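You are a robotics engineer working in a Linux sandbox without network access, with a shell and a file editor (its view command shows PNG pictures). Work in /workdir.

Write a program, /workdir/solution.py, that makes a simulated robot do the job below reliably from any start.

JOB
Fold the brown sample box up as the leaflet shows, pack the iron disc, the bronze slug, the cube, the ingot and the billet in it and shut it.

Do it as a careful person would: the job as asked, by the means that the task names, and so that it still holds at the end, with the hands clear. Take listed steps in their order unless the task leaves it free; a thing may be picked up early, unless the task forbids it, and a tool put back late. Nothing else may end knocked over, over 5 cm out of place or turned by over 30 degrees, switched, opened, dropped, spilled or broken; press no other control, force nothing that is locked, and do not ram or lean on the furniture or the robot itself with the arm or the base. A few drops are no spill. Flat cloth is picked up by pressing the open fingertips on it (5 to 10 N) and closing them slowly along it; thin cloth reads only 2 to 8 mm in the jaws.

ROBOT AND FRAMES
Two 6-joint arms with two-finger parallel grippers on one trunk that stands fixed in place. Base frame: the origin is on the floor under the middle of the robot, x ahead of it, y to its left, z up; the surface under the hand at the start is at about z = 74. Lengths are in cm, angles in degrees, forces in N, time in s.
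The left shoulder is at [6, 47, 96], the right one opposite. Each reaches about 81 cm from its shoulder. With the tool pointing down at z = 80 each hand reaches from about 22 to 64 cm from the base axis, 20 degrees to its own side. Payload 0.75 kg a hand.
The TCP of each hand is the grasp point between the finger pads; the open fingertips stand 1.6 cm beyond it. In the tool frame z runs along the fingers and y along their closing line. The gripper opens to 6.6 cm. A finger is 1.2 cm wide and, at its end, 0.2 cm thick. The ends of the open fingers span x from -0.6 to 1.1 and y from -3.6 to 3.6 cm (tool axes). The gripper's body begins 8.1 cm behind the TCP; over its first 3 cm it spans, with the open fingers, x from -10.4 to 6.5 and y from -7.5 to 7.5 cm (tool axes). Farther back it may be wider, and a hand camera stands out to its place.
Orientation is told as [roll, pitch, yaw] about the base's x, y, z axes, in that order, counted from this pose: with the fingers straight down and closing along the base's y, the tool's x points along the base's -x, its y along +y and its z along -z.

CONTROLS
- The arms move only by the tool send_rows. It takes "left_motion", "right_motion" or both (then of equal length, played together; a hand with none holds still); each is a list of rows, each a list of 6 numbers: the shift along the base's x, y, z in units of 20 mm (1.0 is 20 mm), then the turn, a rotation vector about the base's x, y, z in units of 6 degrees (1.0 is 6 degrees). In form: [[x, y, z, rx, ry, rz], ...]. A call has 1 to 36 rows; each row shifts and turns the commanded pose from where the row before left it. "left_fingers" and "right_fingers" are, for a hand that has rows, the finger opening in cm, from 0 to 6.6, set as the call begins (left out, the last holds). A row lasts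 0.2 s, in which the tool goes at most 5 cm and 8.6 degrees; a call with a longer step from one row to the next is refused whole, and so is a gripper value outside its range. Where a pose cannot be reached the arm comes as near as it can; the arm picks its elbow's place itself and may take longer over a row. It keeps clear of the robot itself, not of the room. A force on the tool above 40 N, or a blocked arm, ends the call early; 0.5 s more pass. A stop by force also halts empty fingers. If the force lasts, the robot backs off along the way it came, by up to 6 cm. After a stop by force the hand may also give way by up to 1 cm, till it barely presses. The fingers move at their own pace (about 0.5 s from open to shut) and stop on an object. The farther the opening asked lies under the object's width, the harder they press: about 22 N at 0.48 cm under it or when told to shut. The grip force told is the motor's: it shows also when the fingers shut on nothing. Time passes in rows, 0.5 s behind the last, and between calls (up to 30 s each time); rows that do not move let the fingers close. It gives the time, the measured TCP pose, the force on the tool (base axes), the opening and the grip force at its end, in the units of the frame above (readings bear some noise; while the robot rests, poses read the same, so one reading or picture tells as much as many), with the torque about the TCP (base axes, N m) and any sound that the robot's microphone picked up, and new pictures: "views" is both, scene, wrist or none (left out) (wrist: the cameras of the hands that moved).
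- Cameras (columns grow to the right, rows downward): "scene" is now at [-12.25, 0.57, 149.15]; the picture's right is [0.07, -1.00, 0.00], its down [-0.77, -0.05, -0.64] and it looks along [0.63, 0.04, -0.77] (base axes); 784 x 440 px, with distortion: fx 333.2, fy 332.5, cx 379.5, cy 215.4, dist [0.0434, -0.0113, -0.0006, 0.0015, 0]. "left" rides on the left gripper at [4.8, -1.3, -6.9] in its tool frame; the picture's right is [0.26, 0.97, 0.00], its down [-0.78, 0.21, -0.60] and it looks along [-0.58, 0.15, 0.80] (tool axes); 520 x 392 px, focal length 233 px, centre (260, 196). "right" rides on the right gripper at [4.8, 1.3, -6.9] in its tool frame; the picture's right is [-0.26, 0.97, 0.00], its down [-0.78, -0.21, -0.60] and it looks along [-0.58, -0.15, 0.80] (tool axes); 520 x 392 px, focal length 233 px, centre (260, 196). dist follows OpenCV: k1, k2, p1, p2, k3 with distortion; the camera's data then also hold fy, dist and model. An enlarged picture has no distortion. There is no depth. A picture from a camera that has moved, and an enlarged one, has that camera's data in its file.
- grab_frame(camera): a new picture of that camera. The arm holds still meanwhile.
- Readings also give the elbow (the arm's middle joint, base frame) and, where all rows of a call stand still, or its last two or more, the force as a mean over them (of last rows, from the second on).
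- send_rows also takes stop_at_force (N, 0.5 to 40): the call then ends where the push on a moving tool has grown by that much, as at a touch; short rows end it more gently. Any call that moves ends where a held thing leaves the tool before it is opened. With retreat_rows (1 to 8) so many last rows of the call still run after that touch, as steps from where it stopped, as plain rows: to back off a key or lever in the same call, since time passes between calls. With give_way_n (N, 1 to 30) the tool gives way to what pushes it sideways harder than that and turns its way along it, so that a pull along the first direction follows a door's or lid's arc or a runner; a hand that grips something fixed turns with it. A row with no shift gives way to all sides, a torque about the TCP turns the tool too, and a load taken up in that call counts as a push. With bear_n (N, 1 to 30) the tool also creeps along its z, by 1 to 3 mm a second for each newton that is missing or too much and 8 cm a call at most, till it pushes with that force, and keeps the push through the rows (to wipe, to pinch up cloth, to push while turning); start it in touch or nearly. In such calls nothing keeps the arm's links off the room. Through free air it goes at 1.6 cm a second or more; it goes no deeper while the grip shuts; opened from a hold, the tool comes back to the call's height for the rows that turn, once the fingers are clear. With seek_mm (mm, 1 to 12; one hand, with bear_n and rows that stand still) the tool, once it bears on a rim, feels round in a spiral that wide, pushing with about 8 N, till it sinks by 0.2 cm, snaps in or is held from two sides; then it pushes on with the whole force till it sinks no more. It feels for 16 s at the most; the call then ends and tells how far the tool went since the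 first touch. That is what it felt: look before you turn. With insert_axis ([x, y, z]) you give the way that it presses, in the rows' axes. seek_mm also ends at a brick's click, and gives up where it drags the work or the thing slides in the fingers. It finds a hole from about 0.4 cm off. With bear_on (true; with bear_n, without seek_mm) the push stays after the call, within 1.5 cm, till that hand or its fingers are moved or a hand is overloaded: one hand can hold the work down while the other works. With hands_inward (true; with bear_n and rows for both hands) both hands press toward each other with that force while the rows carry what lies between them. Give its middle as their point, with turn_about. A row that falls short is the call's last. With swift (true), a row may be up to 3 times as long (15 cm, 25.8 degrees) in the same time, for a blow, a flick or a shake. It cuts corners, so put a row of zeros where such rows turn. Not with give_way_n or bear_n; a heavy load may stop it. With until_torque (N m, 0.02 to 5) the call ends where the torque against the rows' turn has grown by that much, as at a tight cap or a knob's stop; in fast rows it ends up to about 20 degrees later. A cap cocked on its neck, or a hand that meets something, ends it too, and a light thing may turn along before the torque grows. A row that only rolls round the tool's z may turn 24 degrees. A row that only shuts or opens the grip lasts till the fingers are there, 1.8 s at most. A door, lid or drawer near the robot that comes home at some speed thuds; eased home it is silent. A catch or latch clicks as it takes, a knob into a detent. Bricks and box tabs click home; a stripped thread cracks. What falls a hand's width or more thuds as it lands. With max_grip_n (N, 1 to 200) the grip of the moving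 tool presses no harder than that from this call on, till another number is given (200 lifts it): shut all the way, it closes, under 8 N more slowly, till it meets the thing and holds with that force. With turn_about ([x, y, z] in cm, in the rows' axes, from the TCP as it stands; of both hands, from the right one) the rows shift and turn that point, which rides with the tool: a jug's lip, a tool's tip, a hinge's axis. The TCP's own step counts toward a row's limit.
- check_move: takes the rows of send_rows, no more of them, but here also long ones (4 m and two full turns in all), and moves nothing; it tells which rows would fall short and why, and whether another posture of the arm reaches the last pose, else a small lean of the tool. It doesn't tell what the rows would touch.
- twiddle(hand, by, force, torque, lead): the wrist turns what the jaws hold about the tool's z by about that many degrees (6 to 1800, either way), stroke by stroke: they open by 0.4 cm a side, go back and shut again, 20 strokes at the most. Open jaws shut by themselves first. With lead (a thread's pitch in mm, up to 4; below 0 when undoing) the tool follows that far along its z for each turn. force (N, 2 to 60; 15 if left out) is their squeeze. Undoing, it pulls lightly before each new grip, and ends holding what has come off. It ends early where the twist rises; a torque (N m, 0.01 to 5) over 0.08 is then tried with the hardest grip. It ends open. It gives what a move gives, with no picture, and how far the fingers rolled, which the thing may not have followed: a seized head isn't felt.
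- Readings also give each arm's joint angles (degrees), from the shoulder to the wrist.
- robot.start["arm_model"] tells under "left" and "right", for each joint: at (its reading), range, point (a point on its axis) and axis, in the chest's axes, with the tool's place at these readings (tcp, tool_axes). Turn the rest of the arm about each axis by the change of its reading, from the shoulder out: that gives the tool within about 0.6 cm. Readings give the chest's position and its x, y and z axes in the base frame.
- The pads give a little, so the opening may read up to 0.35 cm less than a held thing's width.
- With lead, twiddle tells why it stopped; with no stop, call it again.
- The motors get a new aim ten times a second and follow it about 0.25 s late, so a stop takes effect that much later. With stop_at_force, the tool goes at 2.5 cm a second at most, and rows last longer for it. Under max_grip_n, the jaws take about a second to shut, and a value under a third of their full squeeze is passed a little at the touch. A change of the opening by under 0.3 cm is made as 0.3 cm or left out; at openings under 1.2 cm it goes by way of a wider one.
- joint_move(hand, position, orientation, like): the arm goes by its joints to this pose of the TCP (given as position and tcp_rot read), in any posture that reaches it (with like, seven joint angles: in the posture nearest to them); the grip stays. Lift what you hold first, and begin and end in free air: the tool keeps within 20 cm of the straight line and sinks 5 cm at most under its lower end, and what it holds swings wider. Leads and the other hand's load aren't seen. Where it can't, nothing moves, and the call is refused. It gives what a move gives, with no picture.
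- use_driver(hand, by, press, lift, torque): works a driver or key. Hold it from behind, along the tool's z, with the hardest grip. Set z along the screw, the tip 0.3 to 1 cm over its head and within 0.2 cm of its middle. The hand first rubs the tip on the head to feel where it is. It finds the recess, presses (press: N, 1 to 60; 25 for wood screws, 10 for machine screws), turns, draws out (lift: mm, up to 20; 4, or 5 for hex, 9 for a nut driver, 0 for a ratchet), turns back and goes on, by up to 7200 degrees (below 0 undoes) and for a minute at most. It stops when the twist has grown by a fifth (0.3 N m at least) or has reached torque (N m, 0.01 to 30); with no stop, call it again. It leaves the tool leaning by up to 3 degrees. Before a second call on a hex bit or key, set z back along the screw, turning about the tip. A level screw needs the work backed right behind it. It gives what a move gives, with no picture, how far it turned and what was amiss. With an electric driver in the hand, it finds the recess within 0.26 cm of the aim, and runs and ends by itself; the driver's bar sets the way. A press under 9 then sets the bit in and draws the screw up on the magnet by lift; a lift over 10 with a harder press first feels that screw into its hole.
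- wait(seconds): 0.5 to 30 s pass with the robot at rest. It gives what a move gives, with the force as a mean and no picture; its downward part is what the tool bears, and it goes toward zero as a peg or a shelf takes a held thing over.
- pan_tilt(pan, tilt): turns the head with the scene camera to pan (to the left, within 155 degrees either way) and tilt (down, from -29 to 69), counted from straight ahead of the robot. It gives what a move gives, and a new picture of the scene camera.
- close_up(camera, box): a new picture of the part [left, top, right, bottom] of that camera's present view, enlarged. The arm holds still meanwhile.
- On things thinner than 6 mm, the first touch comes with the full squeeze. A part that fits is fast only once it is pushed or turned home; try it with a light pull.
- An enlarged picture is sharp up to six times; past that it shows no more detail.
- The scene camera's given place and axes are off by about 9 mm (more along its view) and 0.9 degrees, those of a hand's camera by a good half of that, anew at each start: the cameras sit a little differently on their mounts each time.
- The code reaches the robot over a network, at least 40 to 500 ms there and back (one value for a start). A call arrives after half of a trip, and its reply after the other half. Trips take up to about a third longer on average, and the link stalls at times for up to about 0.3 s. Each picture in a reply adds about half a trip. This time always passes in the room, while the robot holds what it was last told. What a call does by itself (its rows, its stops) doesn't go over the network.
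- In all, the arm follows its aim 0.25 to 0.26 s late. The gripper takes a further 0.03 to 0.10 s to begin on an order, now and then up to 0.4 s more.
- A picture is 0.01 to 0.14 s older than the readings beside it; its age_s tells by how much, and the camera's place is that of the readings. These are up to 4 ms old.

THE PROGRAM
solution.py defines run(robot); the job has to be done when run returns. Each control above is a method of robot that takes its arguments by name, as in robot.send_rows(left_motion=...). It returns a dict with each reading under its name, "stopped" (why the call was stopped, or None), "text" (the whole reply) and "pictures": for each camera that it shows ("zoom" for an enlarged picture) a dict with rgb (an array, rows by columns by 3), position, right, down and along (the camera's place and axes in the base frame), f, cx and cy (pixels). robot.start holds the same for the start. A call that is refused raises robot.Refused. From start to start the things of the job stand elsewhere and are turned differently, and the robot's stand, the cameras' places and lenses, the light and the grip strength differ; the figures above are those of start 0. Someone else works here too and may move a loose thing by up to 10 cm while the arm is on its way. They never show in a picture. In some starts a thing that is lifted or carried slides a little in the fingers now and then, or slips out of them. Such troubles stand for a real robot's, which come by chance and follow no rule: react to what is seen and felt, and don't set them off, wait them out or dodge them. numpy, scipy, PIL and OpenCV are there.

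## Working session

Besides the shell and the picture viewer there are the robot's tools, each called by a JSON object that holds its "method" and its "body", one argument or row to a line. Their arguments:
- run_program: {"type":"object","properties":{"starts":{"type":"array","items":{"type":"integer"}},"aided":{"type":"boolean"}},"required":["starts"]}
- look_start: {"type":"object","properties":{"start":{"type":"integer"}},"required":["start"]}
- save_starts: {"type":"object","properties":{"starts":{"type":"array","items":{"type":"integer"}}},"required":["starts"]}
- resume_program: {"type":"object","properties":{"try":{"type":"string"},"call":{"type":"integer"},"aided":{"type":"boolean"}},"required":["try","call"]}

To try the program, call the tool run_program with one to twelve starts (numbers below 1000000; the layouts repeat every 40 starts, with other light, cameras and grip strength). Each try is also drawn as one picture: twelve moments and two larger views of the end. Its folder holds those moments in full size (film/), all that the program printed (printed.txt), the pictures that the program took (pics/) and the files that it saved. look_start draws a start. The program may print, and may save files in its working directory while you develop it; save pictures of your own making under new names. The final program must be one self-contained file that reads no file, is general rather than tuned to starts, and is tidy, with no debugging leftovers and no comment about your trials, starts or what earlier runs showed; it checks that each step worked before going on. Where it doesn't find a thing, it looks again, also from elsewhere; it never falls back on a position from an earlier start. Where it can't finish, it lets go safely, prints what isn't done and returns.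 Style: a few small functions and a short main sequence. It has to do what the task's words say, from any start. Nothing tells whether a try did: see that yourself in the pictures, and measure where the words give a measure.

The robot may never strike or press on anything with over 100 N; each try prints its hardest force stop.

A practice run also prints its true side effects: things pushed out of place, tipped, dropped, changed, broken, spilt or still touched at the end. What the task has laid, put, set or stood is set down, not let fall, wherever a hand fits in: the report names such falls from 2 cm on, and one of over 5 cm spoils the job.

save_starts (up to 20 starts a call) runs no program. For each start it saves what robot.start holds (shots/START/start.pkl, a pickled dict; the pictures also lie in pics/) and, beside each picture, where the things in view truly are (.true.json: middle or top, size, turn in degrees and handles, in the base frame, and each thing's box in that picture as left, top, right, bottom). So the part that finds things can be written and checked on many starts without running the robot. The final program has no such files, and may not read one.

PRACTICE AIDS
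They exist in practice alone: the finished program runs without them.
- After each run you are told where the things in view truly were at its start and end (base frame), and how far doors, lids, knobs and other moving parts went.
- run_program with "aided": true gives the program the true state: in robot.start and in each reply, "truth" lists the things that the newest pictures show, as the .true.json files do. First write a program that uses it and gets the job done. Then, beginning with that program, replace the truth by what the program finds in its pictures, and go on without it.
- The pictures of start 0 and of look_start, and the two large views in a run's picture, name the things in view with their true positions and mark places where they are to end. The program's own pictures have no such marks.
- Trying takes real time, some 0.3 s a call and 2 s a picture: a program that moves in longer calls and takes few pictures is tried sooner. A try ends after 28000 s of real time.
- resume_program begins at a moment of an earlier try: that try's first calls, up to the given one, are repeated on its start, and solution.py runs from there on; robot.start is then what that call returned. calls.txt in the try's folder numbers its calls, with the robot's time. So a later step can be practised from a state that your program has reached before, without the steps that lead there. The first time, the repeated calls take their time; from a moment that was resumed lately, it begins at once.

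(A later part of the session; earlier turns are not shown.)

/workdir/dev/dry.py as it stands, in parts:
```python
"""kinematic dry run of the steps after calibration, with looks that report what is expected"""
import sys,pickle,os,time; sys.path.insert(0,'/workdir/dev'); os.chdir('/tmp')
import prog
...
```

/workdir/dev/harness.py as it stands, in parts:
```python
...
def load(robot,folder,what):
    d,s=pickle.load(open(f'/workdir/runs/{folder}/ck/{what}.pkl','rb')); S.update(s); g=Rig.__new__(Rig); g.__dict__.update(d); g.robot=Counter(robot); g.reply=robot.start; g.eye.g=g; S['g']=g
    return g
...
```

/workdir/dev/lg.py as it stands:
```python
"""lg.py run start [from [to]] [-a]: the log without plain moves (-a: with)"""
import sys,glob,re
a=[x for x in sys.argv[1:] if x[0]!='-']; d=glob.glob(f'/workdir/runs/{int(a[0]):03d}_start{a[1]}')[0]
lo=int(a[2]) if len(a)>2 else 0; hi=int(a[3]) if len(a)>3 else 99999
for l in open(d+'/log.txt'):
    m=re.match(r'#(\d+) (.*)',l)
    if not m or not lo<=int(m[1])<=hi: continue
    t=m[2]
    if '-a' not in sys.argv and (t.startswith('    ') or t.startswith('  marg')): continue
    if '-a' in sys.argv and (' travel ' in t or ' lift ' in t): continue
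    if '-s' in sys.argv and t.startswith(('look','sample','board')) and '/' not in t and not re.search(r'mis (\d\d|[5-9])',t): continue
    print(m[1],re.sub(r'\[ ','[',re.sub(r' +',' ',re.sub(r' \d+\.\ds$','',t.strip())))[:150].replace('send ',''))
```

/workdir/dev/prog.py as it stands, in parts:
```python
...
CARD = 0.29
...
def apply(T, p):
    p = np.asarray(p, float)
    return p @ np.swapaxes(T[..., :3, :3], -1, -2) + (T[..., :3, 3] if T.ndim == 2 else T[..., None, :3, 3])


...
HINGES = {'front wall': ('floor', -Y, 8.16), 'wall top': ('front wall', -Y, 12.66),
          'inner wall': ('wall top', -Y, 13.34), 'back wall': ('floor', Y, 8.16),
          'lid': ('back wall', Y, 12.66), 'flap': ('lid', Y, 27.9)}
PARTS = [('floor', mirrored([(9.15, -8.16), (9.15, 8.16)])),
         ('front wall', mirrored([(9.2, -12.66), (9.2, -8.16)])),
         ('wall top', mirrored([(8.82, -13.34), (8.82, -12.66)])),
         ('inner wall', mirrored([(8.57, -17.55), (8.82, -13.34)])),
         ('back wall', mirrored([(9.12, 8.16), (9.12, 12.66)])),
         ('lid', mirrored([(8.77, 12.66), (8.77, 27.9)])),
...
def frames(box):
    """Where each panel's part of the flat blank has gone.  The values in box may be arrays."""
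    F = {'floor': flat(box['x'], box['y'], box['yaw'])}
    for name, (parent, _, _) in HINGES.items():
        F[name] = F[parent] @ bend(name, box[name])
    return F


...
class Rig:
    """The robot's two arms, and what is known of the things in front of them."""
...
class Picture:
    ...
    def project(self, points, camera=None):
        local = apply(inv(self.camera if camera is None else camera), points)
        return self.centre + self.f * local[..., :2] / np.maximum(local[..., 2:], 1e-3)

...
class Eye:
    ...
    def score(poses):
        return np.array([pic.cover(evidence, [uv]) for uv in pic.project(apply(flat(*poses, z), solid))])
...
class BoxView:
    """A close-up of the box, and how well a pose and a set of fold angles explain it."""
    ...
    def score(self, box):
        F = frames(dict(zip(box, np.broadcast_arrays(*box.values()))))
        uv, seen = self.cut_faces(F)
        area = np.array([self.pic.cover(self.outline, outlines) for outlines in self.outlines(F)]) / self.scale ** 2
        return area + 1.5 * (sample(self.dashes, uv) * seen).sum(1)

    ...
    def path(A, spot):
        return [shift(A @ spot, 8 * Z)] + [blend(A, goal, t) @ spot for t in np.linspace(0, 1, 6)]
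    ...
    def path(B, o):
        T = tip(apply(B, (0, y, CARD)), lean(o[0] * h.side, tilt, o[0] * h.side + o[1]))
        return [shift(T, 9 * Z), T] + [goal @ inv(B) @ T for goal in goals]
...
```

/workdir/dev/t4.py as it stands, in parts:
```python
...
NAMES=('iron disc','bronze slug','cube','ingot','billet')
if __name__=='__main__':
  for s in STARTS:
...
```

```bash
cd /workdir; python3 dev/lg.py 94 0 100 -s | cut -c1-125; for s in 3 6 18; do echo == $s;  python3 dev/lg.py 94 $s 100 -s | grep look| cut -c1-125; done
```

```text
100 STEP crease the left side t=128
116 look 36.2 -7.7 180.2 d[-0.23 0.29 0.18] ls 22/20 mis 0.9
116 STEP raise the left side t=152
134 look 37.7 -6.9 178.9 d[-0.15 0.31 -0.15] ls -1/83! lfe 0/-6! lbe 0/-6! mis 1.3
134 RETRY raise the left side
144 look 37.6 -6.8 178.8 d[-0.18 0.26 -0.18] ls 86/86 lfe 0/-11! lbe 0/-11! mis 1.7
144 STEP crease the right side t=208
168 look 44.9 -6.6 180.1 d[-0.17 0.28 0.13] rs 16/20 mis 0.8
168 STEP raise the right side t=244
186 look 44.3 -6.3 181.0 d[-0.18 0.66 -0.01] rs 56/141! rfe 0/-17! rbe 0/-17! mis 8.9
187 look 44.3 -6.7 181.2 d[-0.18 0.28 0.19] rs 57/141! mis 0.7
187 RETRY raise the right side
190 look 44.3 -6.7 181.2 d[-0.22 0.28 0.22] rfe 0/-15! rbe 0/-15! mis 0.5
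197 look 44.6 -6.6 182.3 d[-0.2 0.23 0.31] rs 56/142! rfe 0/-21! rbe 0/-21! mis 1.3
197 RETRY raise the right side
200 look 43.2 -7.4 179.5 d[-0.17 0.3 -0.47] rs 56/139! rfe 0/-16! rbe 0/-16! mis 1.6
203 look 43.7 -6.8 179.7 d[-0.17 0.33 -0.29] rs 56/88! mis 3.4
213 look 43.8 -6.7 180.3 d[-0.2 0.24 0.29] rs 92/90 rfe 0/-23! rbe 0/-23! mis 8.7
214 look 43.8 -6.6 180.4 d[-0.18 0.29 0.36] rs 92/90 mis 7.6
214 STEP fold the left front ear in t=325
217 look 43.8 -6.6 180.3 d[-0.24 0.26 0.31] mis 9.3
218 look 43.8 -6.6 180.3 d[-0.21 0.28 0.3 ] mis 7.7
220 look 43.8 -6.6 180.3 d[-0.24 0.27 0.31] mis 8.9
221 look 43.8 -6.6 180.3 d[-0.2 0.28 0.3 ] mis 7.6
226 look 37.8 -6.7 179.5 d[-0.2 0.28 0.47] mis 10.0
227 look 37.8 -6.7 179.4 d[-0.17 0.29 0.44] mis 9.0
230 look 37.3 -6.9 179.8 d[-0.23 0.29 -0.17] mis 9.9
231 look 37.3 -6.9 179.8 d[-0.22 0.29 -0.18] mis 9.2
232 look 37.3 -6.9 179.8 d[-0.24 0.28 -0.18] mis 10.1
233 look 37.3 -6.9 179.8 d[-0.13 0.3 -0.17] mis 9.1
235 look 37.3 -6.9 179.8 d[-0.15 0.29 -0.19] mis 10.5
236 look 37.3 -6.9 179.8 d[-0.14 0.3 -0.24] mis 9.2
242 look 37.2 -7.0 179.9 d[-0.18 0.25 -0.11] ls 81/81 lfe 73/73 mis 8.0
242 STEP fold the right front ear in t=368
245 look 41.7 -7.1 179.4 d[-0.15 0.27 0.45] mis 8.7
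246 look 41.8 -7.1 179.4 d[-0.13 0.27 0.38] mis 7.5
247 look 41.7 -7.1 179.4 d[-0.16 0.26 0.43] mis 8.4
248 look 41.8 -7.1 179.4 d[-0.13 0.26 0.4 ] mis 7.5
250 look 41.7 -7.2 179.4 d[-0.17 0.24 0.43] mis 8.4
251 look 41.8 -7.2 179.4 d[-0.14 0.25 0.39] mis 7.3
257 look 41.8 -7.2 179.3 d[-0.22 0.25 0.31] rs 88/86 rfe 102/75! mis 3.3
257 STEP crease the front wall t=393
267 look 41.7 -7.2 179.4 d[-0.23 0.28 0.39] mis 10.6
268 look 41.7 -7.2 179.4 d[-0.2 0.31 0.35] mis 9.1
282 look 41.8 -6.8 179.8 d[-0.12 0.31 -0.21] fw 15/17 rs 89/88 mis 7.2
282 STEP roll the front wall over t=435
283 look 41.8 -6.8 179.8 d[-0.12 0.33 -0.21] mis 7.3
285 look 41.8 -6.8 179.8 d[-0.11 0.32 -0.22] mis 10.9
286 look 41.8 -6.8 179.8 d[-0.1 0.31 -0.25] mis 8.7
291 look 41.8 -6.7 179.8 d[-0.07 0.34 -0.24] rbe 0/-18! mis 1.5
320 look 42.7 -6.6 179.3 d[-0.19 0.22 0.35] fw 89/90 wt 87/70! iw 103/107 rs 92/91 ls 90/? mis 10.8
321 look 42.7 -6.5 179.3 d[-0.16 0.26 0.29] fw 89/90 wt 89/70! iw 102/107 rs 92/91 ls 90/? mis 9.2
321 STEP fold the left back ear in t=495
322 look 42.7 -6.6 179.4 d[-0.2 0.21 0.39] mis 11.2
323 look 42.7 -6.5 179.3 d[-0.18 0.27 0.35] mis 9.2
325 look 42.7 -6.6 179.4 d[-0.21 0.21 0.4 ] mis 11.1
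326 look 42.7 -6.6 179.3 d[-0.16 0.25 0.3 ] mis 9.0
335 look 40.0 4.9 180.6 d[-0.16 0.23 -0.44] mis 5.0
343 look 40.0 5.0 180.6 d[-0.2 0.16 0.6 ] ls 90/89 lbe 92/91 mis 2.6
343 STEP fold the right back ear in t=533
352 look 40.0 5.0 180.6 d[-0.2 0.18 0.57] rs 92/90 rbe 91/92 mis 0.0
352 STEP crease the back wall t=553
367 look 39.9 5.3 180.3 d[-0.17 0.15 0.31] fw 89/51! wt 89/54! iw 102/63! mis 26.1
368 look 40.0 5.3 180.2 d[-0.1 0.19 0.24] mis 25.3
384 look 39.7 5.1 180.2 d[-0.4 0.05 0.24] bw 15/16 rs 108/90! mis 5.7
384 STEP raise the back wall t=609
387 look 40.0 5.1 179.5 d[-0.09 0.15 -0.47] mis 37.9
388 look 39.9 5.2 179.7 d[-0.16 0.16 -0.29] mis 37.1
393 look 38.1 5.0 179.8 d[-0.21 0.2 -0.25] mis 40.0
394 look 38.1 5.0 179.8 d[-0.21 0.21 -0.19] mis 39.2
395 look 38.1 5.0 179.7 d[-0.2 0.21 -0.28] mis 40.1
396 look 38.1 5.0 179.7 d[-0.22 0.22 -0.26] mis 39.0
398 look 38.1 5.0 179.7 d[-0.19 0.2 -0.35] mis 40.2
399 look 38.1 5.0 179.8 d[-0.24 0.22 -0.24] mis 39.2
408 look 38.0 5.0 179.6 d[-0.18 0.13 -0.41] bw 37/35 l -3/? mis 40.2
409 look 38.0 5.1 179.8 d[-0.18 0.17 -0.21] bw 36/35 l -2/? mis 38.8
409 STEP crease the right wing t=643
412 look 42.3 5.2 179.4 d[-0.29 0.2 -0.65] mis 43.5
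413 look 42.3 5.2 179.7 d[-0.29 0.16 -0.3 ] mis 40.0
414 look 42.4 5.1 180.4 d[-0.15 0.11 0.45] bw 35/34 l -3/? mis 39.8
415 look 42.3 5.1 180.5 d[-0.15 0.13 0.55] bw 35/34 l -3/? mis 38.6
417 look 42.3 5.1 180.6 d[-0.17 0.14 0.57] bw 34/34 l -2/? mis 39.8
418 look 42.4 5.2 180.7 d[-0.1 0.19 0.73] bw 29/34 l 4/? mis 40.7
427 look 42.4 5.2 180.9 d[-0.13 0.09 0.87] bw 32/32 l -2/? rw 58/? mis 40.2
428 look 42.3 5.5 181.4 d[-0.18 0.44 1.4 ] bw 32/32 l -3/? rw 58/? mis 34.4
428 STEP fold the right wing t=673
431 look 42.5 4.8 181.0 d[-0.14 0.05 1.03] mis 41.7
432 look 42.5 4.8 180.9 d[-0.11 0.15 0.91] mis 38.1
433 look 42.4 4.8 180.1 d[-0.16 0.1 0.09] bw 32/32 l -2/? mis 39.8
434 look 42.5 4.9 179.3 d[-0.14 0.17 -0.68] bw 37/32 l -7/? mis 37.5
436 look 42.4 4.8 179.9 d[-0.24 0.11 -0.06] bw 35/32 l -5/? mis 39.7
437 look 42.4 4.8 180.5 d[-0.18 0.14 0.46] bw 31/32 l -2/? mis 38.7
444 look 42.6 4.9 180.2 d[0.03 0.22 -0.77] bw 31/31 l -3/? rw 106/? mis 39.4
445 look 42.4 4.9 180.9 d[-0.2 0.19 -0.1 ] bw 33/31 l -6/? rw 107/? mis 38.9
445 STEP crease the left wing t=699
446 look 42.4 4.9 180.9 d[-0.21 0.19 -0.14] bw 33/31 l -5/? mis 39.6
447 look 42.4 4.9 180.8 d[-0.16 0.19 -0.19] bw 33/31 l -6/? mis 38.7
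449 look 42.4 4.9 180.9 d[-0.21 0.19 -0.12] bw 32/31 l -5/? mis 39.9
450 look 42.4 4.9 180.9 d[-0.17 0.2 -0.09] bw 33/31 l -6/? mis 38.7
459 look 42.3 4.9 180.7 d[-0.16 0.09 -0.34] bw 31/28 l -5/? lw 49/? mis 40.0
460 look 42.4 4.9 180.7 d[-0.07 0.1 -0.32] bw 28/28 l -2/? lw 36/? mis 38.7
460 RETRY crease the left wing
461 look 42.3 4.9 180.7 d[-0.16 0.09 -0.32] bw 31/28 l -5/? mis 39.9
462 look 42.4 4.9 180.8 d[-0.14 0.11 -0.24] bw 27/28 l 0/? mis 38.5
464 look 42.4 4.9 180.7 d[-0.13 0.1 0.66] bw 29/28 l -2/? mis 40.1
465 look 42.4 4.9 180.7 d[-0.05 0.12 0.72] bw 29/28 l -3/? mis 38.7
474 look 42.3 4.9 180.5 d[-0.18 0.11 0.5 ] bw 27/26 l -3/? lw 44/? mis 39.5
475 look 42.3 4.9 180.7 d[-0.18 0.09 0.69] bw 29/26 l -5/? lw 33/? mis 38.9
475 RETRY crease the left wing
476 look 42.3 4.9 180.4 d[-0.21 0.1 0.43] bw 29/26 l -5/? mis 39.8
477 look 42.6 5.0 179.7 d[0.06 0.18 -0.28] bw 27/26 l -3/? mis 37.3
479 look 42.3 4.9 180.3 d[-0.21 0.1 0.32] bw 28/26 l -4/? mis 40.1
480 look 42.3 4.9 180.2 d[-0.24 0.11 0.2 ] bw 33/26! l -10/? mis 38.4
489 look 42.2 4.9 180.0 d[-0.17 0.18 0.01] bw 28/26 l -5/? lw 45/? mis 39.5
490 look 42.4 5.0 179.3 d[-0. 0.26 -0.74] bw 29/26 l -6/? lw 42/? mis 37.2
490 STEP fold the left wing t=770
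491 look 42.2 4.9 179.9 d[-0.15 0.19 -0.08] bw 29/26 l -6/? mis 39.7
492 look 42.3 5.0 179.7 d[-0.13 0.26 -0.34] bw 31/26 l -8/? mis 37.4
496 look 42.2 4.9 180.0 d[-0.18 0.19 -0.04] bw 29/26 l -7/? mis 39.6
497 look 42.3 5.0 179.4 d[-0.12 0.26 -0.56] bw 32/26 l -10/? mis 37.6
504 look 41.5 5.7 175.8 d[-0.28 1.2 2.85] bw 30/36! l 0/? lw 19/? lfe 89/84 mis 34.6
505 look 41.7 4.9 174.3 d[-0.14 0.44 1.31] bw 35/36 l -1/? lw 34/? mis 32.3
505 RETRY fold the left wing
508 look 43.0 5.0 175.9 d[-0.06 0.19 -0.12] mis 37.7
509 look 43.0 5.0 176.0 d[-0.07 0.22 0.01] mis 36.6
512 look 42.4 5.0 176.6 d[-0.21 0.13 0.56] mis 38.4
513 look 42.4 5.0 176.7 d[-0.08 0.13 0.66] mis 37.7
514 look 42.4 5.0 176.5 d[-0.13 0.12 0.51] bw 36/35 l -4/? mis 38.3
515 look 42.4 5.3 177.5 d[-0.09 0.4 1.52] bw 34/35 l -3/? mis 33.7
519 look 42.3 5.2 177.4 d[-0.16 0.34 1.4 ] bw 34/35 l -2/? mis 35.4
520 look 42.3 5.3 177.9 d[-0.17 0.39 1.88] bw 32/35 l -1/? mis 33.6
527 look 41.9 5.3 173.3 d[-0.12 0.75 2.35] bw 30/37! l 4/? lw 29/? mis 29.9
528 look 42.0 5.3 173.1 d[-0.01 0.75 2.12] bw 29/37! l 5/? lw 38/? mis 26.9
528 RETRY fold the left wing
531 look 42.6 5.1 173.6 d[-0.01 0.55 1.62] mis 30.7
532 look 42.6 5.1 173.9 d[-0.04 0.46 1.92] mis 30.2
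535 look 42.7 5.1 173.8 d[-0.02 0.52 1.81] mis 30.9
536 look 42.6 5.1 174.2 d[-0.1 0.53 2.21] mis 30.0
537 look 42.7 5.0 173.4 d[-0.03 0.43 1.36] bw 31/36 l 3/? mis 31.7
538 look 42.7 5.2 173.2 d[0.14 0.56 1.22] bw 32/36 l 2/? mis 28.6
540 look 42.7 5.0 173.1 d[0.06 0.45 1.13] bw 32/36 l 2/? mis 31.6
541 look 42.7 5.1 173.9 d[0.11 0.53 1.91] bw 30/36! l 4/? mis 29.8
548 look 42.2 5.3 169.9 d[0.03 0.81 1.89] bw 27/37! l 7/? lw 38/? mis 26.1
549 look 42.3 5.2 169.5 d[0.05 0.67 1.54] bw 29/37! l 5/? lw 43/? mis 24.2
549 RETRY fold the left wing
549 PRINT stopped
== 3
115 look 36.2 -7.7 180.9 d[-1.08 -0.28 -0.08] ls 23/20 mis 0.7
132 look 36.2 -7.7 180.9 d[-1.07 -0.3 -0.08] ls 23/? mis 0.2
150 look 37.8 -6.8 179.6 d[-1.06 -0.26 -0.4 ] ls 2/83! lfe 0/-5 lbe 0/-5 mis 0.9
160 look 37.8 -6.7 179.5 d[-0.99 -0.22 -0.5 ] ls -1/86! lfe 0/-10! lbe 0/-10! mis 1.5
== 6
116 look 36.1 -7.5 179.2 d[0.29 0.31 1.21] ls 20/20 mis 0.9
134 look 37.5 -6.7 179.1 d[0.29 0.3 1.12] ls -2/84! lfe 0/-9! lbe 0/-9! mis 1.5
150 look 37.4 -6.6 178.9 d[0.24 0.39 0.93] ls -4/86! lfe 0/-11! lbe 0/-11! mis 2.0
166 look 37.5 -6.6 178.7 d[0.3 0.38 0.75] ls -5/87! mis 2.2
== 18
126 look 36.6 -7.6 180.9 d[-0.22 0.03 -0.13] ls 22/21 mis 1.8
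144 look 37.6 -6.9 179.4 d[-0.17 0.03 0.4 ] ls -1/84! lfe 0/-7! lbe 0/-7! mis 1.6
154 look 37.6 -6.8 179.3 d[-0.21 0.06 0.29] ls -4/86! lfe 0/-11! lbe 0/-11! mis 2.2
164 look 37.6 -6.8 179.2 d[-0.24 0.07 0.22] ls -5/87! mis 2.6
```

```bash
cd /workdir; cat > dev/ov.py <<'E'
"""ov.py run start n...: montage of saved looks with the fitted model drawn (-n: without)"""
import sys,pickle,glob; sys.path.insert(0,'/workdir/dev')
from prog import *
def draw(L,box,scale=1,lines=True):
    pic=Picture(L['pic'],L['camera']); im=cv2.cvtColor(L['pic']['rgb'],cv2.COLOR_RGB2BGR).copy(); F=frames(box)
    if lines:
        for name,o in PARTS: cv2.polylines(im,[np.int32(pic.project(apply(F[name],np.c_[o,[CARD/2]*len(o)]))*16)],True,(0,0,255),1,cv2.LINE_AA,4)
    return cv2.resize(im,None,fx=scale,fy=scale,interpolation=cv2.INTER_AREA)
if __name__=='__main__':
    a=[x for x in sys.argv[1:] if x[0]!='-']; ims=[]; r,s=a[:2]
    for n in a[2:]:
        if ':' in n: s,n=n.split(':')
        L=pickle.load(open(f'/workdir/runs/{int(r):03d}_start{s}/looks/{int(n):04d}.pkl','rb')); im=draw(L,L['after'],1,'-n' not in sys.argv); cv2.putText(im,f'{s}:{n}',(5,20),0,.7,(255,255,0),2); ims.append(im)
    ims+=[ims[0]*0]*(len(ims)%2)
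    cv2.imwrite('/tmp/m.png',np.vstack([np.hstack(ims[i:i+2]) for i in range(0,len(ims),2)]))
E
python3 dev/ov.py 94 0 187 320 444 459 -n; python3 dev/lg.py 94 0 285 320 -a | grep -v look
```

```text
287 r brace e [0. 0. 0.] F [2. 1. 2.] w 6.57 at [33.2 -12.2 81.7]
288 r land e [0. -0.2 -0.1] F [0. -1. 2.] w 6.57 at [33.2 -12.5 76.8]
289 r land e [-0. -0.1 0.2] F [-2. -2. 26.] w 6.54 at [33.2 -12.4 76.1]
290 r brace e [0. -0.2 0.2] F [-0. 1. 17.] w 3.88 at [34.4 -12.4 76.2]
292 margins l [7. -5.] [-33. 30. 98. -39. 42. -5.]
294 l roll_over e [-0.2 -0. -0.1] F [1. -0. 2.] w 0.0 at [42.1 12.9 78.4]
295 l roll_over e [0.3 0.2 0.2] F [-5. 7. 4.] w 0.0 at [42.5 4.5 83.1]
296 l roll_over e [-0.4 0. -0.2] F [-5. 4. 4.] w 5.02 at [41.8 1.2 76.9]
297 l roll_over e [-0.3 -0.3 0.2] F [-7. 6. 2.] w 5.02 at [41.9 0.7 77.3]
298 l grip e [-0.4 -0.4 0.2] F [-4. 2. 2.] w 2.89 at [41.9 0.6 77.3]
299 l roll_over e [-0.3 -0.1 -0.1] F [0. -1. 12.] w 2.77 at [41.9 0.3 75.8]
300 l roll_over e [-0.4 -0.1 -0.1] F [-4. 4. 1.] w 2.89 at [41.9 0.3 75.9]
301 l grip e [-0.3 -0.1 -0.2] F [2. -6. 5.] w 2.36 at [41.9 0.3 75.8]
302 l roll_over e [-0.3 -0.1 -0.2] F [-1. -7. 8.] w 1.98 at [41.9 0.5 75.8]
303 l roll_over e [-0.3 0.2 -0.2] F [-2. -11. 6.] w 0.84 at [41.9 1.1 75.9]
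304 l roll_over e [-0.3 0.2 -0.2] F [-4. 3. 4.] w 0.84 at [41.9 1.1 75.9]
305 l grip e [-0.1 0.3 -0.2] F [-1. 4. 1.] w 5.02 at [42.1 1.2 75.9]
308 l roll_over e [-0. 0.1 -0.4] F [4. -4. -2.] w 0.0 at [42.2 0.8 82. ]
309 l roll_over e [0.1 -0. 0.3] F [0. 0. 6.] w 0.0 at [42.3 0.7 79.7]
310 l roll_over e [0.1 -0. 0.5] F [0. 0. 14.] w 0.0 at [42.3 0.7 79.7]
311 l roll_over e [0.1 0. 0.5] F [1. 0. 16.] w 0.0 at [42.3 0.7 79.7]
312 l roll_over e [0.1 0. 0.5] F [5. -5. 19.] w 0.0 at [42.3 0.7 79.7]
313 l roll_over e [0.1 0. 0.5] F [3. -4. 22.] w 0.0 at [42.3 0.7 79.7]
316 r grip e [-0.4 0. 0.2] F [-9. -5. 29.] w 6.38 at [34. -12.2 76.2]
```

View /tmp/m.png

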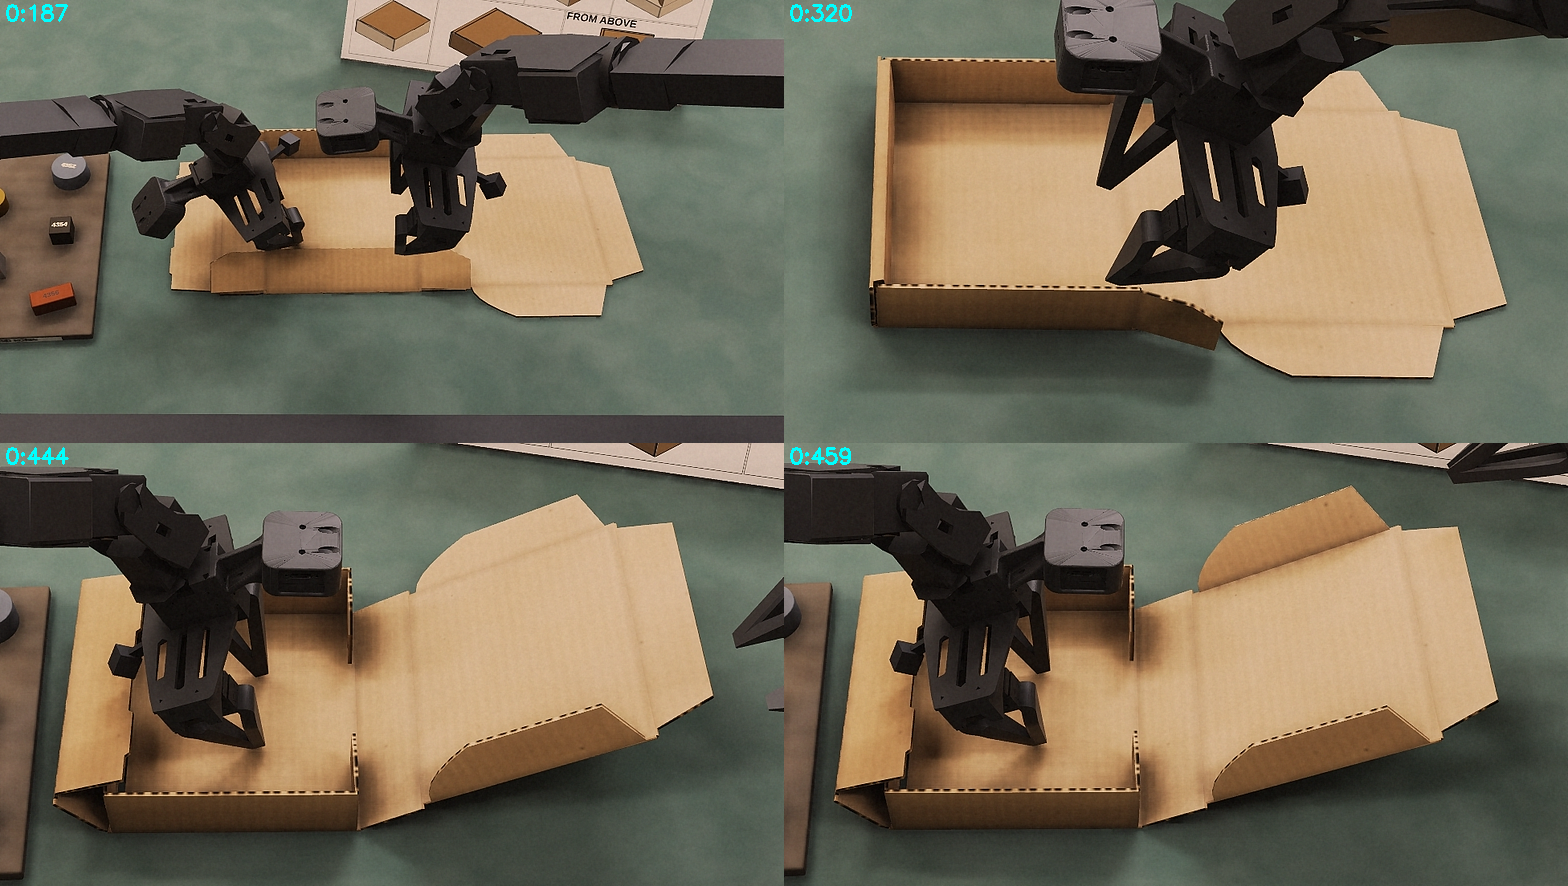

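```bash
cd /workdir; python3 dev/lg.py 94 0 435 444 -a | grep -v look;python3 dev/lg.py 94 0 447 458 -a | grep -v look; python3 dev/lg.py 94 0 490 504 -a | grep -v look; python3 dev/lg.py 94 3 115 131 -a | grep -v look;  python3 dev/lg.py 94 0 176 186 -a | grep -v look; python3 dev/ov.py 94 0 496 504 -n
```

```text
435 margins r [15. -13.] [15. 11. 143. 89. 57. -84.]
438 r hem_wing e [0.1 -0. -0.1] F [-3. -2. 2.] w 2.58 at [30.7 -22.8 85.6]
439 r hem_wing e [-0.3 0.2 -0.2] F [-8. -1. 1.] w 2.66 at [35.8 -17.2 82.9]
440 r grip e [-0.2 0.1 -0.2] F [-4. -2. 2.] w 0.49 at [35.8 -17.2 82.9]
442 r grip e [-0. 0.1 -0.1] F [-3. -1. 2.] w 6.61 at [36. -17.3 82.9]
443 r hem_wing e [0.1 0.1 -0.1] F [4. 1. -4.] w 6.61 at [36.2 -26.8 88.5]
448 margins r [13. 15.] [6. 49. 74. 64. 81. 153.]
451 r crease_wing e [-0.1 0. -0.2] F [-6. -2. 2.] w 3.99 at [53.8 -22.9 84.8]
452 r crease_wing e [0. 0.1 -0.1] F [-6. -2. 1.] w 3.99 at [53.7 -17.7 82.1]
453 r grip e [0.1 0.1 -0.1] F [-0. -3. 3.] w 0.19 at [53.8 -17.6 82.2]
454 r crease_wing e [-0.1 0.1 -0.2] F [4. -0. -1.] w 0.23 at [50.9 -16.8 83.9]
456 r crease_wing e [-0.1 0.1 -0.1] F [-5. 1. 0.] w 0.19 at [52.7 -16.9 83.7]
457 r grip e [0. 0. -0.1] F [-6. -2. 2.] w 2.01 at [52.8 -17. 83.7]
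458 r crease_wing e [-0.1 -0.1 -0.3] F [5. 2. -3.] w 2.01 at [52.9 -24.9 87.6]
490 STEP fold the left wing t=770
495 margins r [13. 16.] [5. 47. 86. -105. -72. -14.]
498 r hem_wing e [0. 0. -0.1] F [-4. -0. 2.] w 2.58 at [54.1 -23.7 83.5]
499 r hem_wing e [1.2 -0.8 0.5] F [13. -2. -2.] w 2.62 at [49.8 -18.7 82.3]
500 r grip e [1.3 -0.8 0.6] F [11. -3. -1.] w 0.0 at [49.9 -18.8 82.3]
502 r grip e [0.8 -0.4 0.5] F [6. -1. -1.] w 6.57 at [49.4 -18.3 82.3]
503 r hem_wing e [0. -0. -0.2] F [4. 1. -3.] w 6.57 at [48.6 -28.1 85.8]
115 STEP raise the left side t=145
116 margins l [-2. 12. 0. 14. 2. -3.] [-58. 37. 78. 4. 40. -7.]
116 PRINT raise the left side: refused: it found no way there; nothing moved
117 r let_go e [0. 0.1 -0.1] F [1. 1. -4.] w 4.62 at [46.8 -16.4 84. ]
118 r grip e [-0. 0.1 -0. ] F [0. 0. -2.] w 6.14 at [46.8 -16.4 84.1]
119 r let_go e [-0.1 -0.5 -0.9] F [6. 4. -6.] w 6.14 at [45.1 -17. 87.9]
122 join r let_go e [-0.1 -0.9 -3.7] F [7. 2. -16.] w 6.14 at [45.1 -17.4 91.1]
123 STOP joint_move stopped (right hand): the arm was blocked; the commanded pose is now the measured one
123 PRINT letting go: stopped (right hand): the arm was blocked; the commanded pose is now the measured one
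124 r let_go e [0.2 0.1 0.4] F [-0. 1. -3.] w 6.14 at [43.4 -24.4 89.4]
125 r grip e [0.2 0.2 0.6] F [4. 2. -1.] w 6.6 at [43.5 -24.3 89.6]
126 join r let_go e [-0.1 -0.1 0.2] F [4. 3. -1.] w 6.6 at [43.1 -24.6 89.3]
128 l let_go e [2.3 -0.5 3.1] F [1. 0. -0.] w 6.0 at [38.1 -2.2 87.8]
129 l grip e [2.3 -0.5 3.1] F [1. -2. 0.] w 6.6 at [38.1 -2.2 87.8]
130 join l let_go e [0.2 -0.1 1.1] F [2. -3. 1.] w 6.6 at [36. -1.8 85.8]
178 margins r [13. 13.] [51. 20. 107. 8. 40. -44.]
180 r raise_side e [-0.2 0.1 -0. ] F [1. 0. 2.] w 6.61 at [32.7 -11.5 77.5]
181 r raise_side e [-0.5 0.2 0.5] F [-16. -9. 16.] w 6.61 at [40.8 -11.3 78.2]
183 r raise_side e [-0. 0. -0.1] F [5. 4. -2.] w 6.61 at [36.2 -11.5 79.4]
```

View /tmp/m.png

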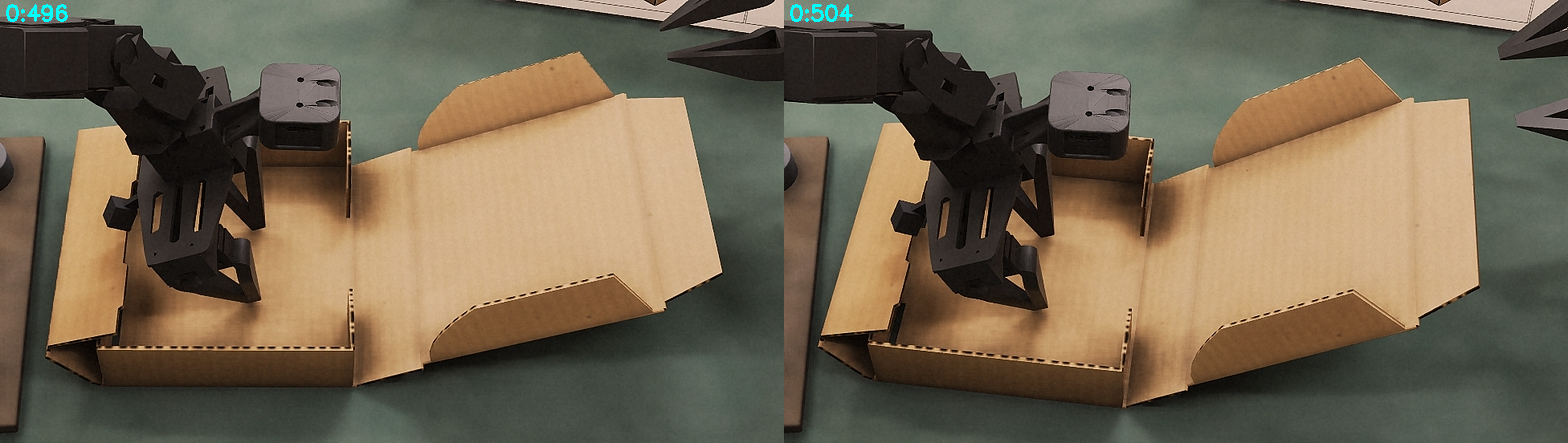

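```bash
cd /workdir
cat > dev/prof.py <<'E'
"""prof.py run start n hinge...: score profile"""
import sys,pickle,glob; sys.path.insert(0,'/workdir/dev')
from prog import *
np.set_printoptions(precision=1,suppress=True,linewidth=200)
def load(r,s,n):
    d=f'/workdir/runs/{int(r):03d}_start{s}'; L=pickle.load(open(f'{d}/looks/{int(n):04d}.pkl','rb'))
    g=Rig.__new__(Rig); g.__dict__.update(pickle.load(open(glob.glob(d+'/ck/*')[0],'rb'))[0]); g.box=dict(L['before']); g.board=L['board']
    return g,L,BoxView(g,Picture(L['pic'],L['camera']))
if __name__=='__main__':
    g,L,v=load(*sys.argv[1:4]); box=dict(L['after'])
    box.update({n:t['now'] for n,t in L['truth'].items() if n in HINGES})
    for name in sys.argv[4:]:
        a=np.arange(-20,150,5.); s=v.score({**box,name:a}); print(name,round(box[name]),dict(zip(a.astype(int).tolist(),(s-s.max()).round().astype(int).tolist())).items().__repr__().replace(', ',':').replace('):(',' '))
E
python3 dev/prof.py 94 0 134 'left side' 'left front ear'; python3 dev/prof.py 94 0 187 'right side' 'right back ear'; python3 dev/prof.py 94 0 257 'right front ear';  python3 dev/prof.py 94 0 459 'left wing' 'right wing' 'flap'; python3 dev/prof.py 94 0 320 'wall top' 'inner wall'; python3 dev/ov.py 94 0 134 257
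```

```text
left side 83 dict_items([(-20:-21 -15:-15 -10:-9 -5:-4 0:-1 5:-3 10:-5 15:-8 20:-10 25:-12 30:-14 35:-15 40:-15 45:-15 50:-15 55:-14 60:-12 65:-10 70:-7 75:-3 80:0 85:0 90:-9 95:-15 100:-22 105:-29 110:-35 115:-42 120:-49 125:-49 130:-58 135:-60 140:-60 145:-60)])
left front ear -6 dict_items([(-20:0 -15:0 -10:0 -5:0 0:0 5:0 10:-1 15:-1 20:-1 25:-1 30:-1 35:-1 40:-1 45:-1 50:-2 55:-2 60:-2 65:-2 70:-2 75:-2 80:-2 85:-2 90:-3 95:-3 100:-3 105:-4 110:-3 115:-3 120:-3 125:-3 130:-3 135:-3 140:-3 145:-3)])
right side 141 dict_items([(-20:-124 -15:-122 -10:-120 -5:-116 0:-112 5:-106 10:-100 15:-93 20:-84 25:-75 30:-66 35:-56 40:-45 45:-34 50:-22 55:-10 60:-11 65:-13 70:-14 75:-14 80:-14 85:-13 90:-12 95:-10 100:-9 105:-8 110:-7 115:-5 120:-4 125:-2 130:-1 135:0 140:0 145:0)])
right back ear -17 dict_items([(-20:0 -15:0 -10:0 -5:0 0:0 5:0 10:0 15:0 20:0 25:0 30:0 35:0 40:0 45:0 50:0 55:0 60:0 65:0 70:0 75:0 80:0 85:0 90:0 95:0 100:0 105:0 110:0 115:0 120:0 125:0 130:0 135:0 140:0 145:0)])
right front ear 75 dict_items([(-20:-9 -15:-8 -10:-7 -5:-5 0:-3 5:-3 10:-3 15:-3 20:-3 25:-3 30:-3 35:-3 40:-3 45:-3 50:-2 55:-2 60:-2 65:-2 70:-1 75:-2 80:-2 85:-2 90:-2 95:-2 100:0 105:-1 110:-1 115:-1 120:-2 125:-2 130:-2 135:-2 140:-2 145:-2)])
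left wing 49 dict_items([(-20:-21 -15:-18 -10:-15 -5:-13 0:-10 5:-8 10:-6 15:-4 20:-3 25:-2 30:-1 35:0 40:0 45:0 50:0 55:-1 60:-2 65:-3 70:-4 75:-6 80:-8 85:-10 90:-13 95:-15 100:-18 105:-21 110:-25 115:-28 120:-30 125:-31 130:-39 135:-41 140:-41 145:-41)])
right wing 107 dict_items([(-20:-41 -15:-40 -10:-39 -5:-37 0:-35 5:-33 10:-30 15:-27 20:-23 25:-20 30:-16 35:-11 40:-7 45:-3 50:-2 55:-1 60:-2 65:-3 70:-3 75:-2 80:-2 85:-2 90:-2 95:-2 100:-2 105:-2 110:-1 115:0 120:0 125:0 130:-1 135:0 140:0 145:0)])
flap -2 dict_items([(-20:-4 -15:-3 -10:-3 -5:-3 0:-2 5:-1 10:0 15:0 20:-1 25:-2 30:-5 35:-8 40:-11 45:-14 50:-18 55:-22 60:-26 65:-30 70:-35 75:-39 80:-43 85:-47 90:-46 95:-47 100:-47 105:-46 110:-47 115:-47 120:-47 125:-47 130:-47 135:-46 140:-46 145:-46)])
wall top 70 dict_items([(-20:-4 -15:-3 -10:-2 -5:-2 0:-1 5:-1 10:-1 15:-1 20:-1 25:-1 30:-1 35:-1 40:-1 45:-1 50:-1 55:-1 60:0 65:0 70:0 75:0 80:0 85:0 90:-4 95:-10 100:-15 105:-20 110:-24 115:-29 120:-34 125:-38 130:-42 135:-45 140:-49 145:-52)])
inner wall 107 dict_items([(-20:-5 -15:-5 -10:-5 -5:-4 0:-3 5:-3 10:-2 15:-2 20:-1 25:-1 30:-1 35:0 40:-1 45:-1 50:-1 55:-1 60:-1 65:-1 70:-1 75:-1 80:-1 85:-1 90:-1 95:-1 100:-1 105:-1 110:-1 115:0 120:0 125:-2 130:-7 135:-12 140:-17 145:-22)])
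```

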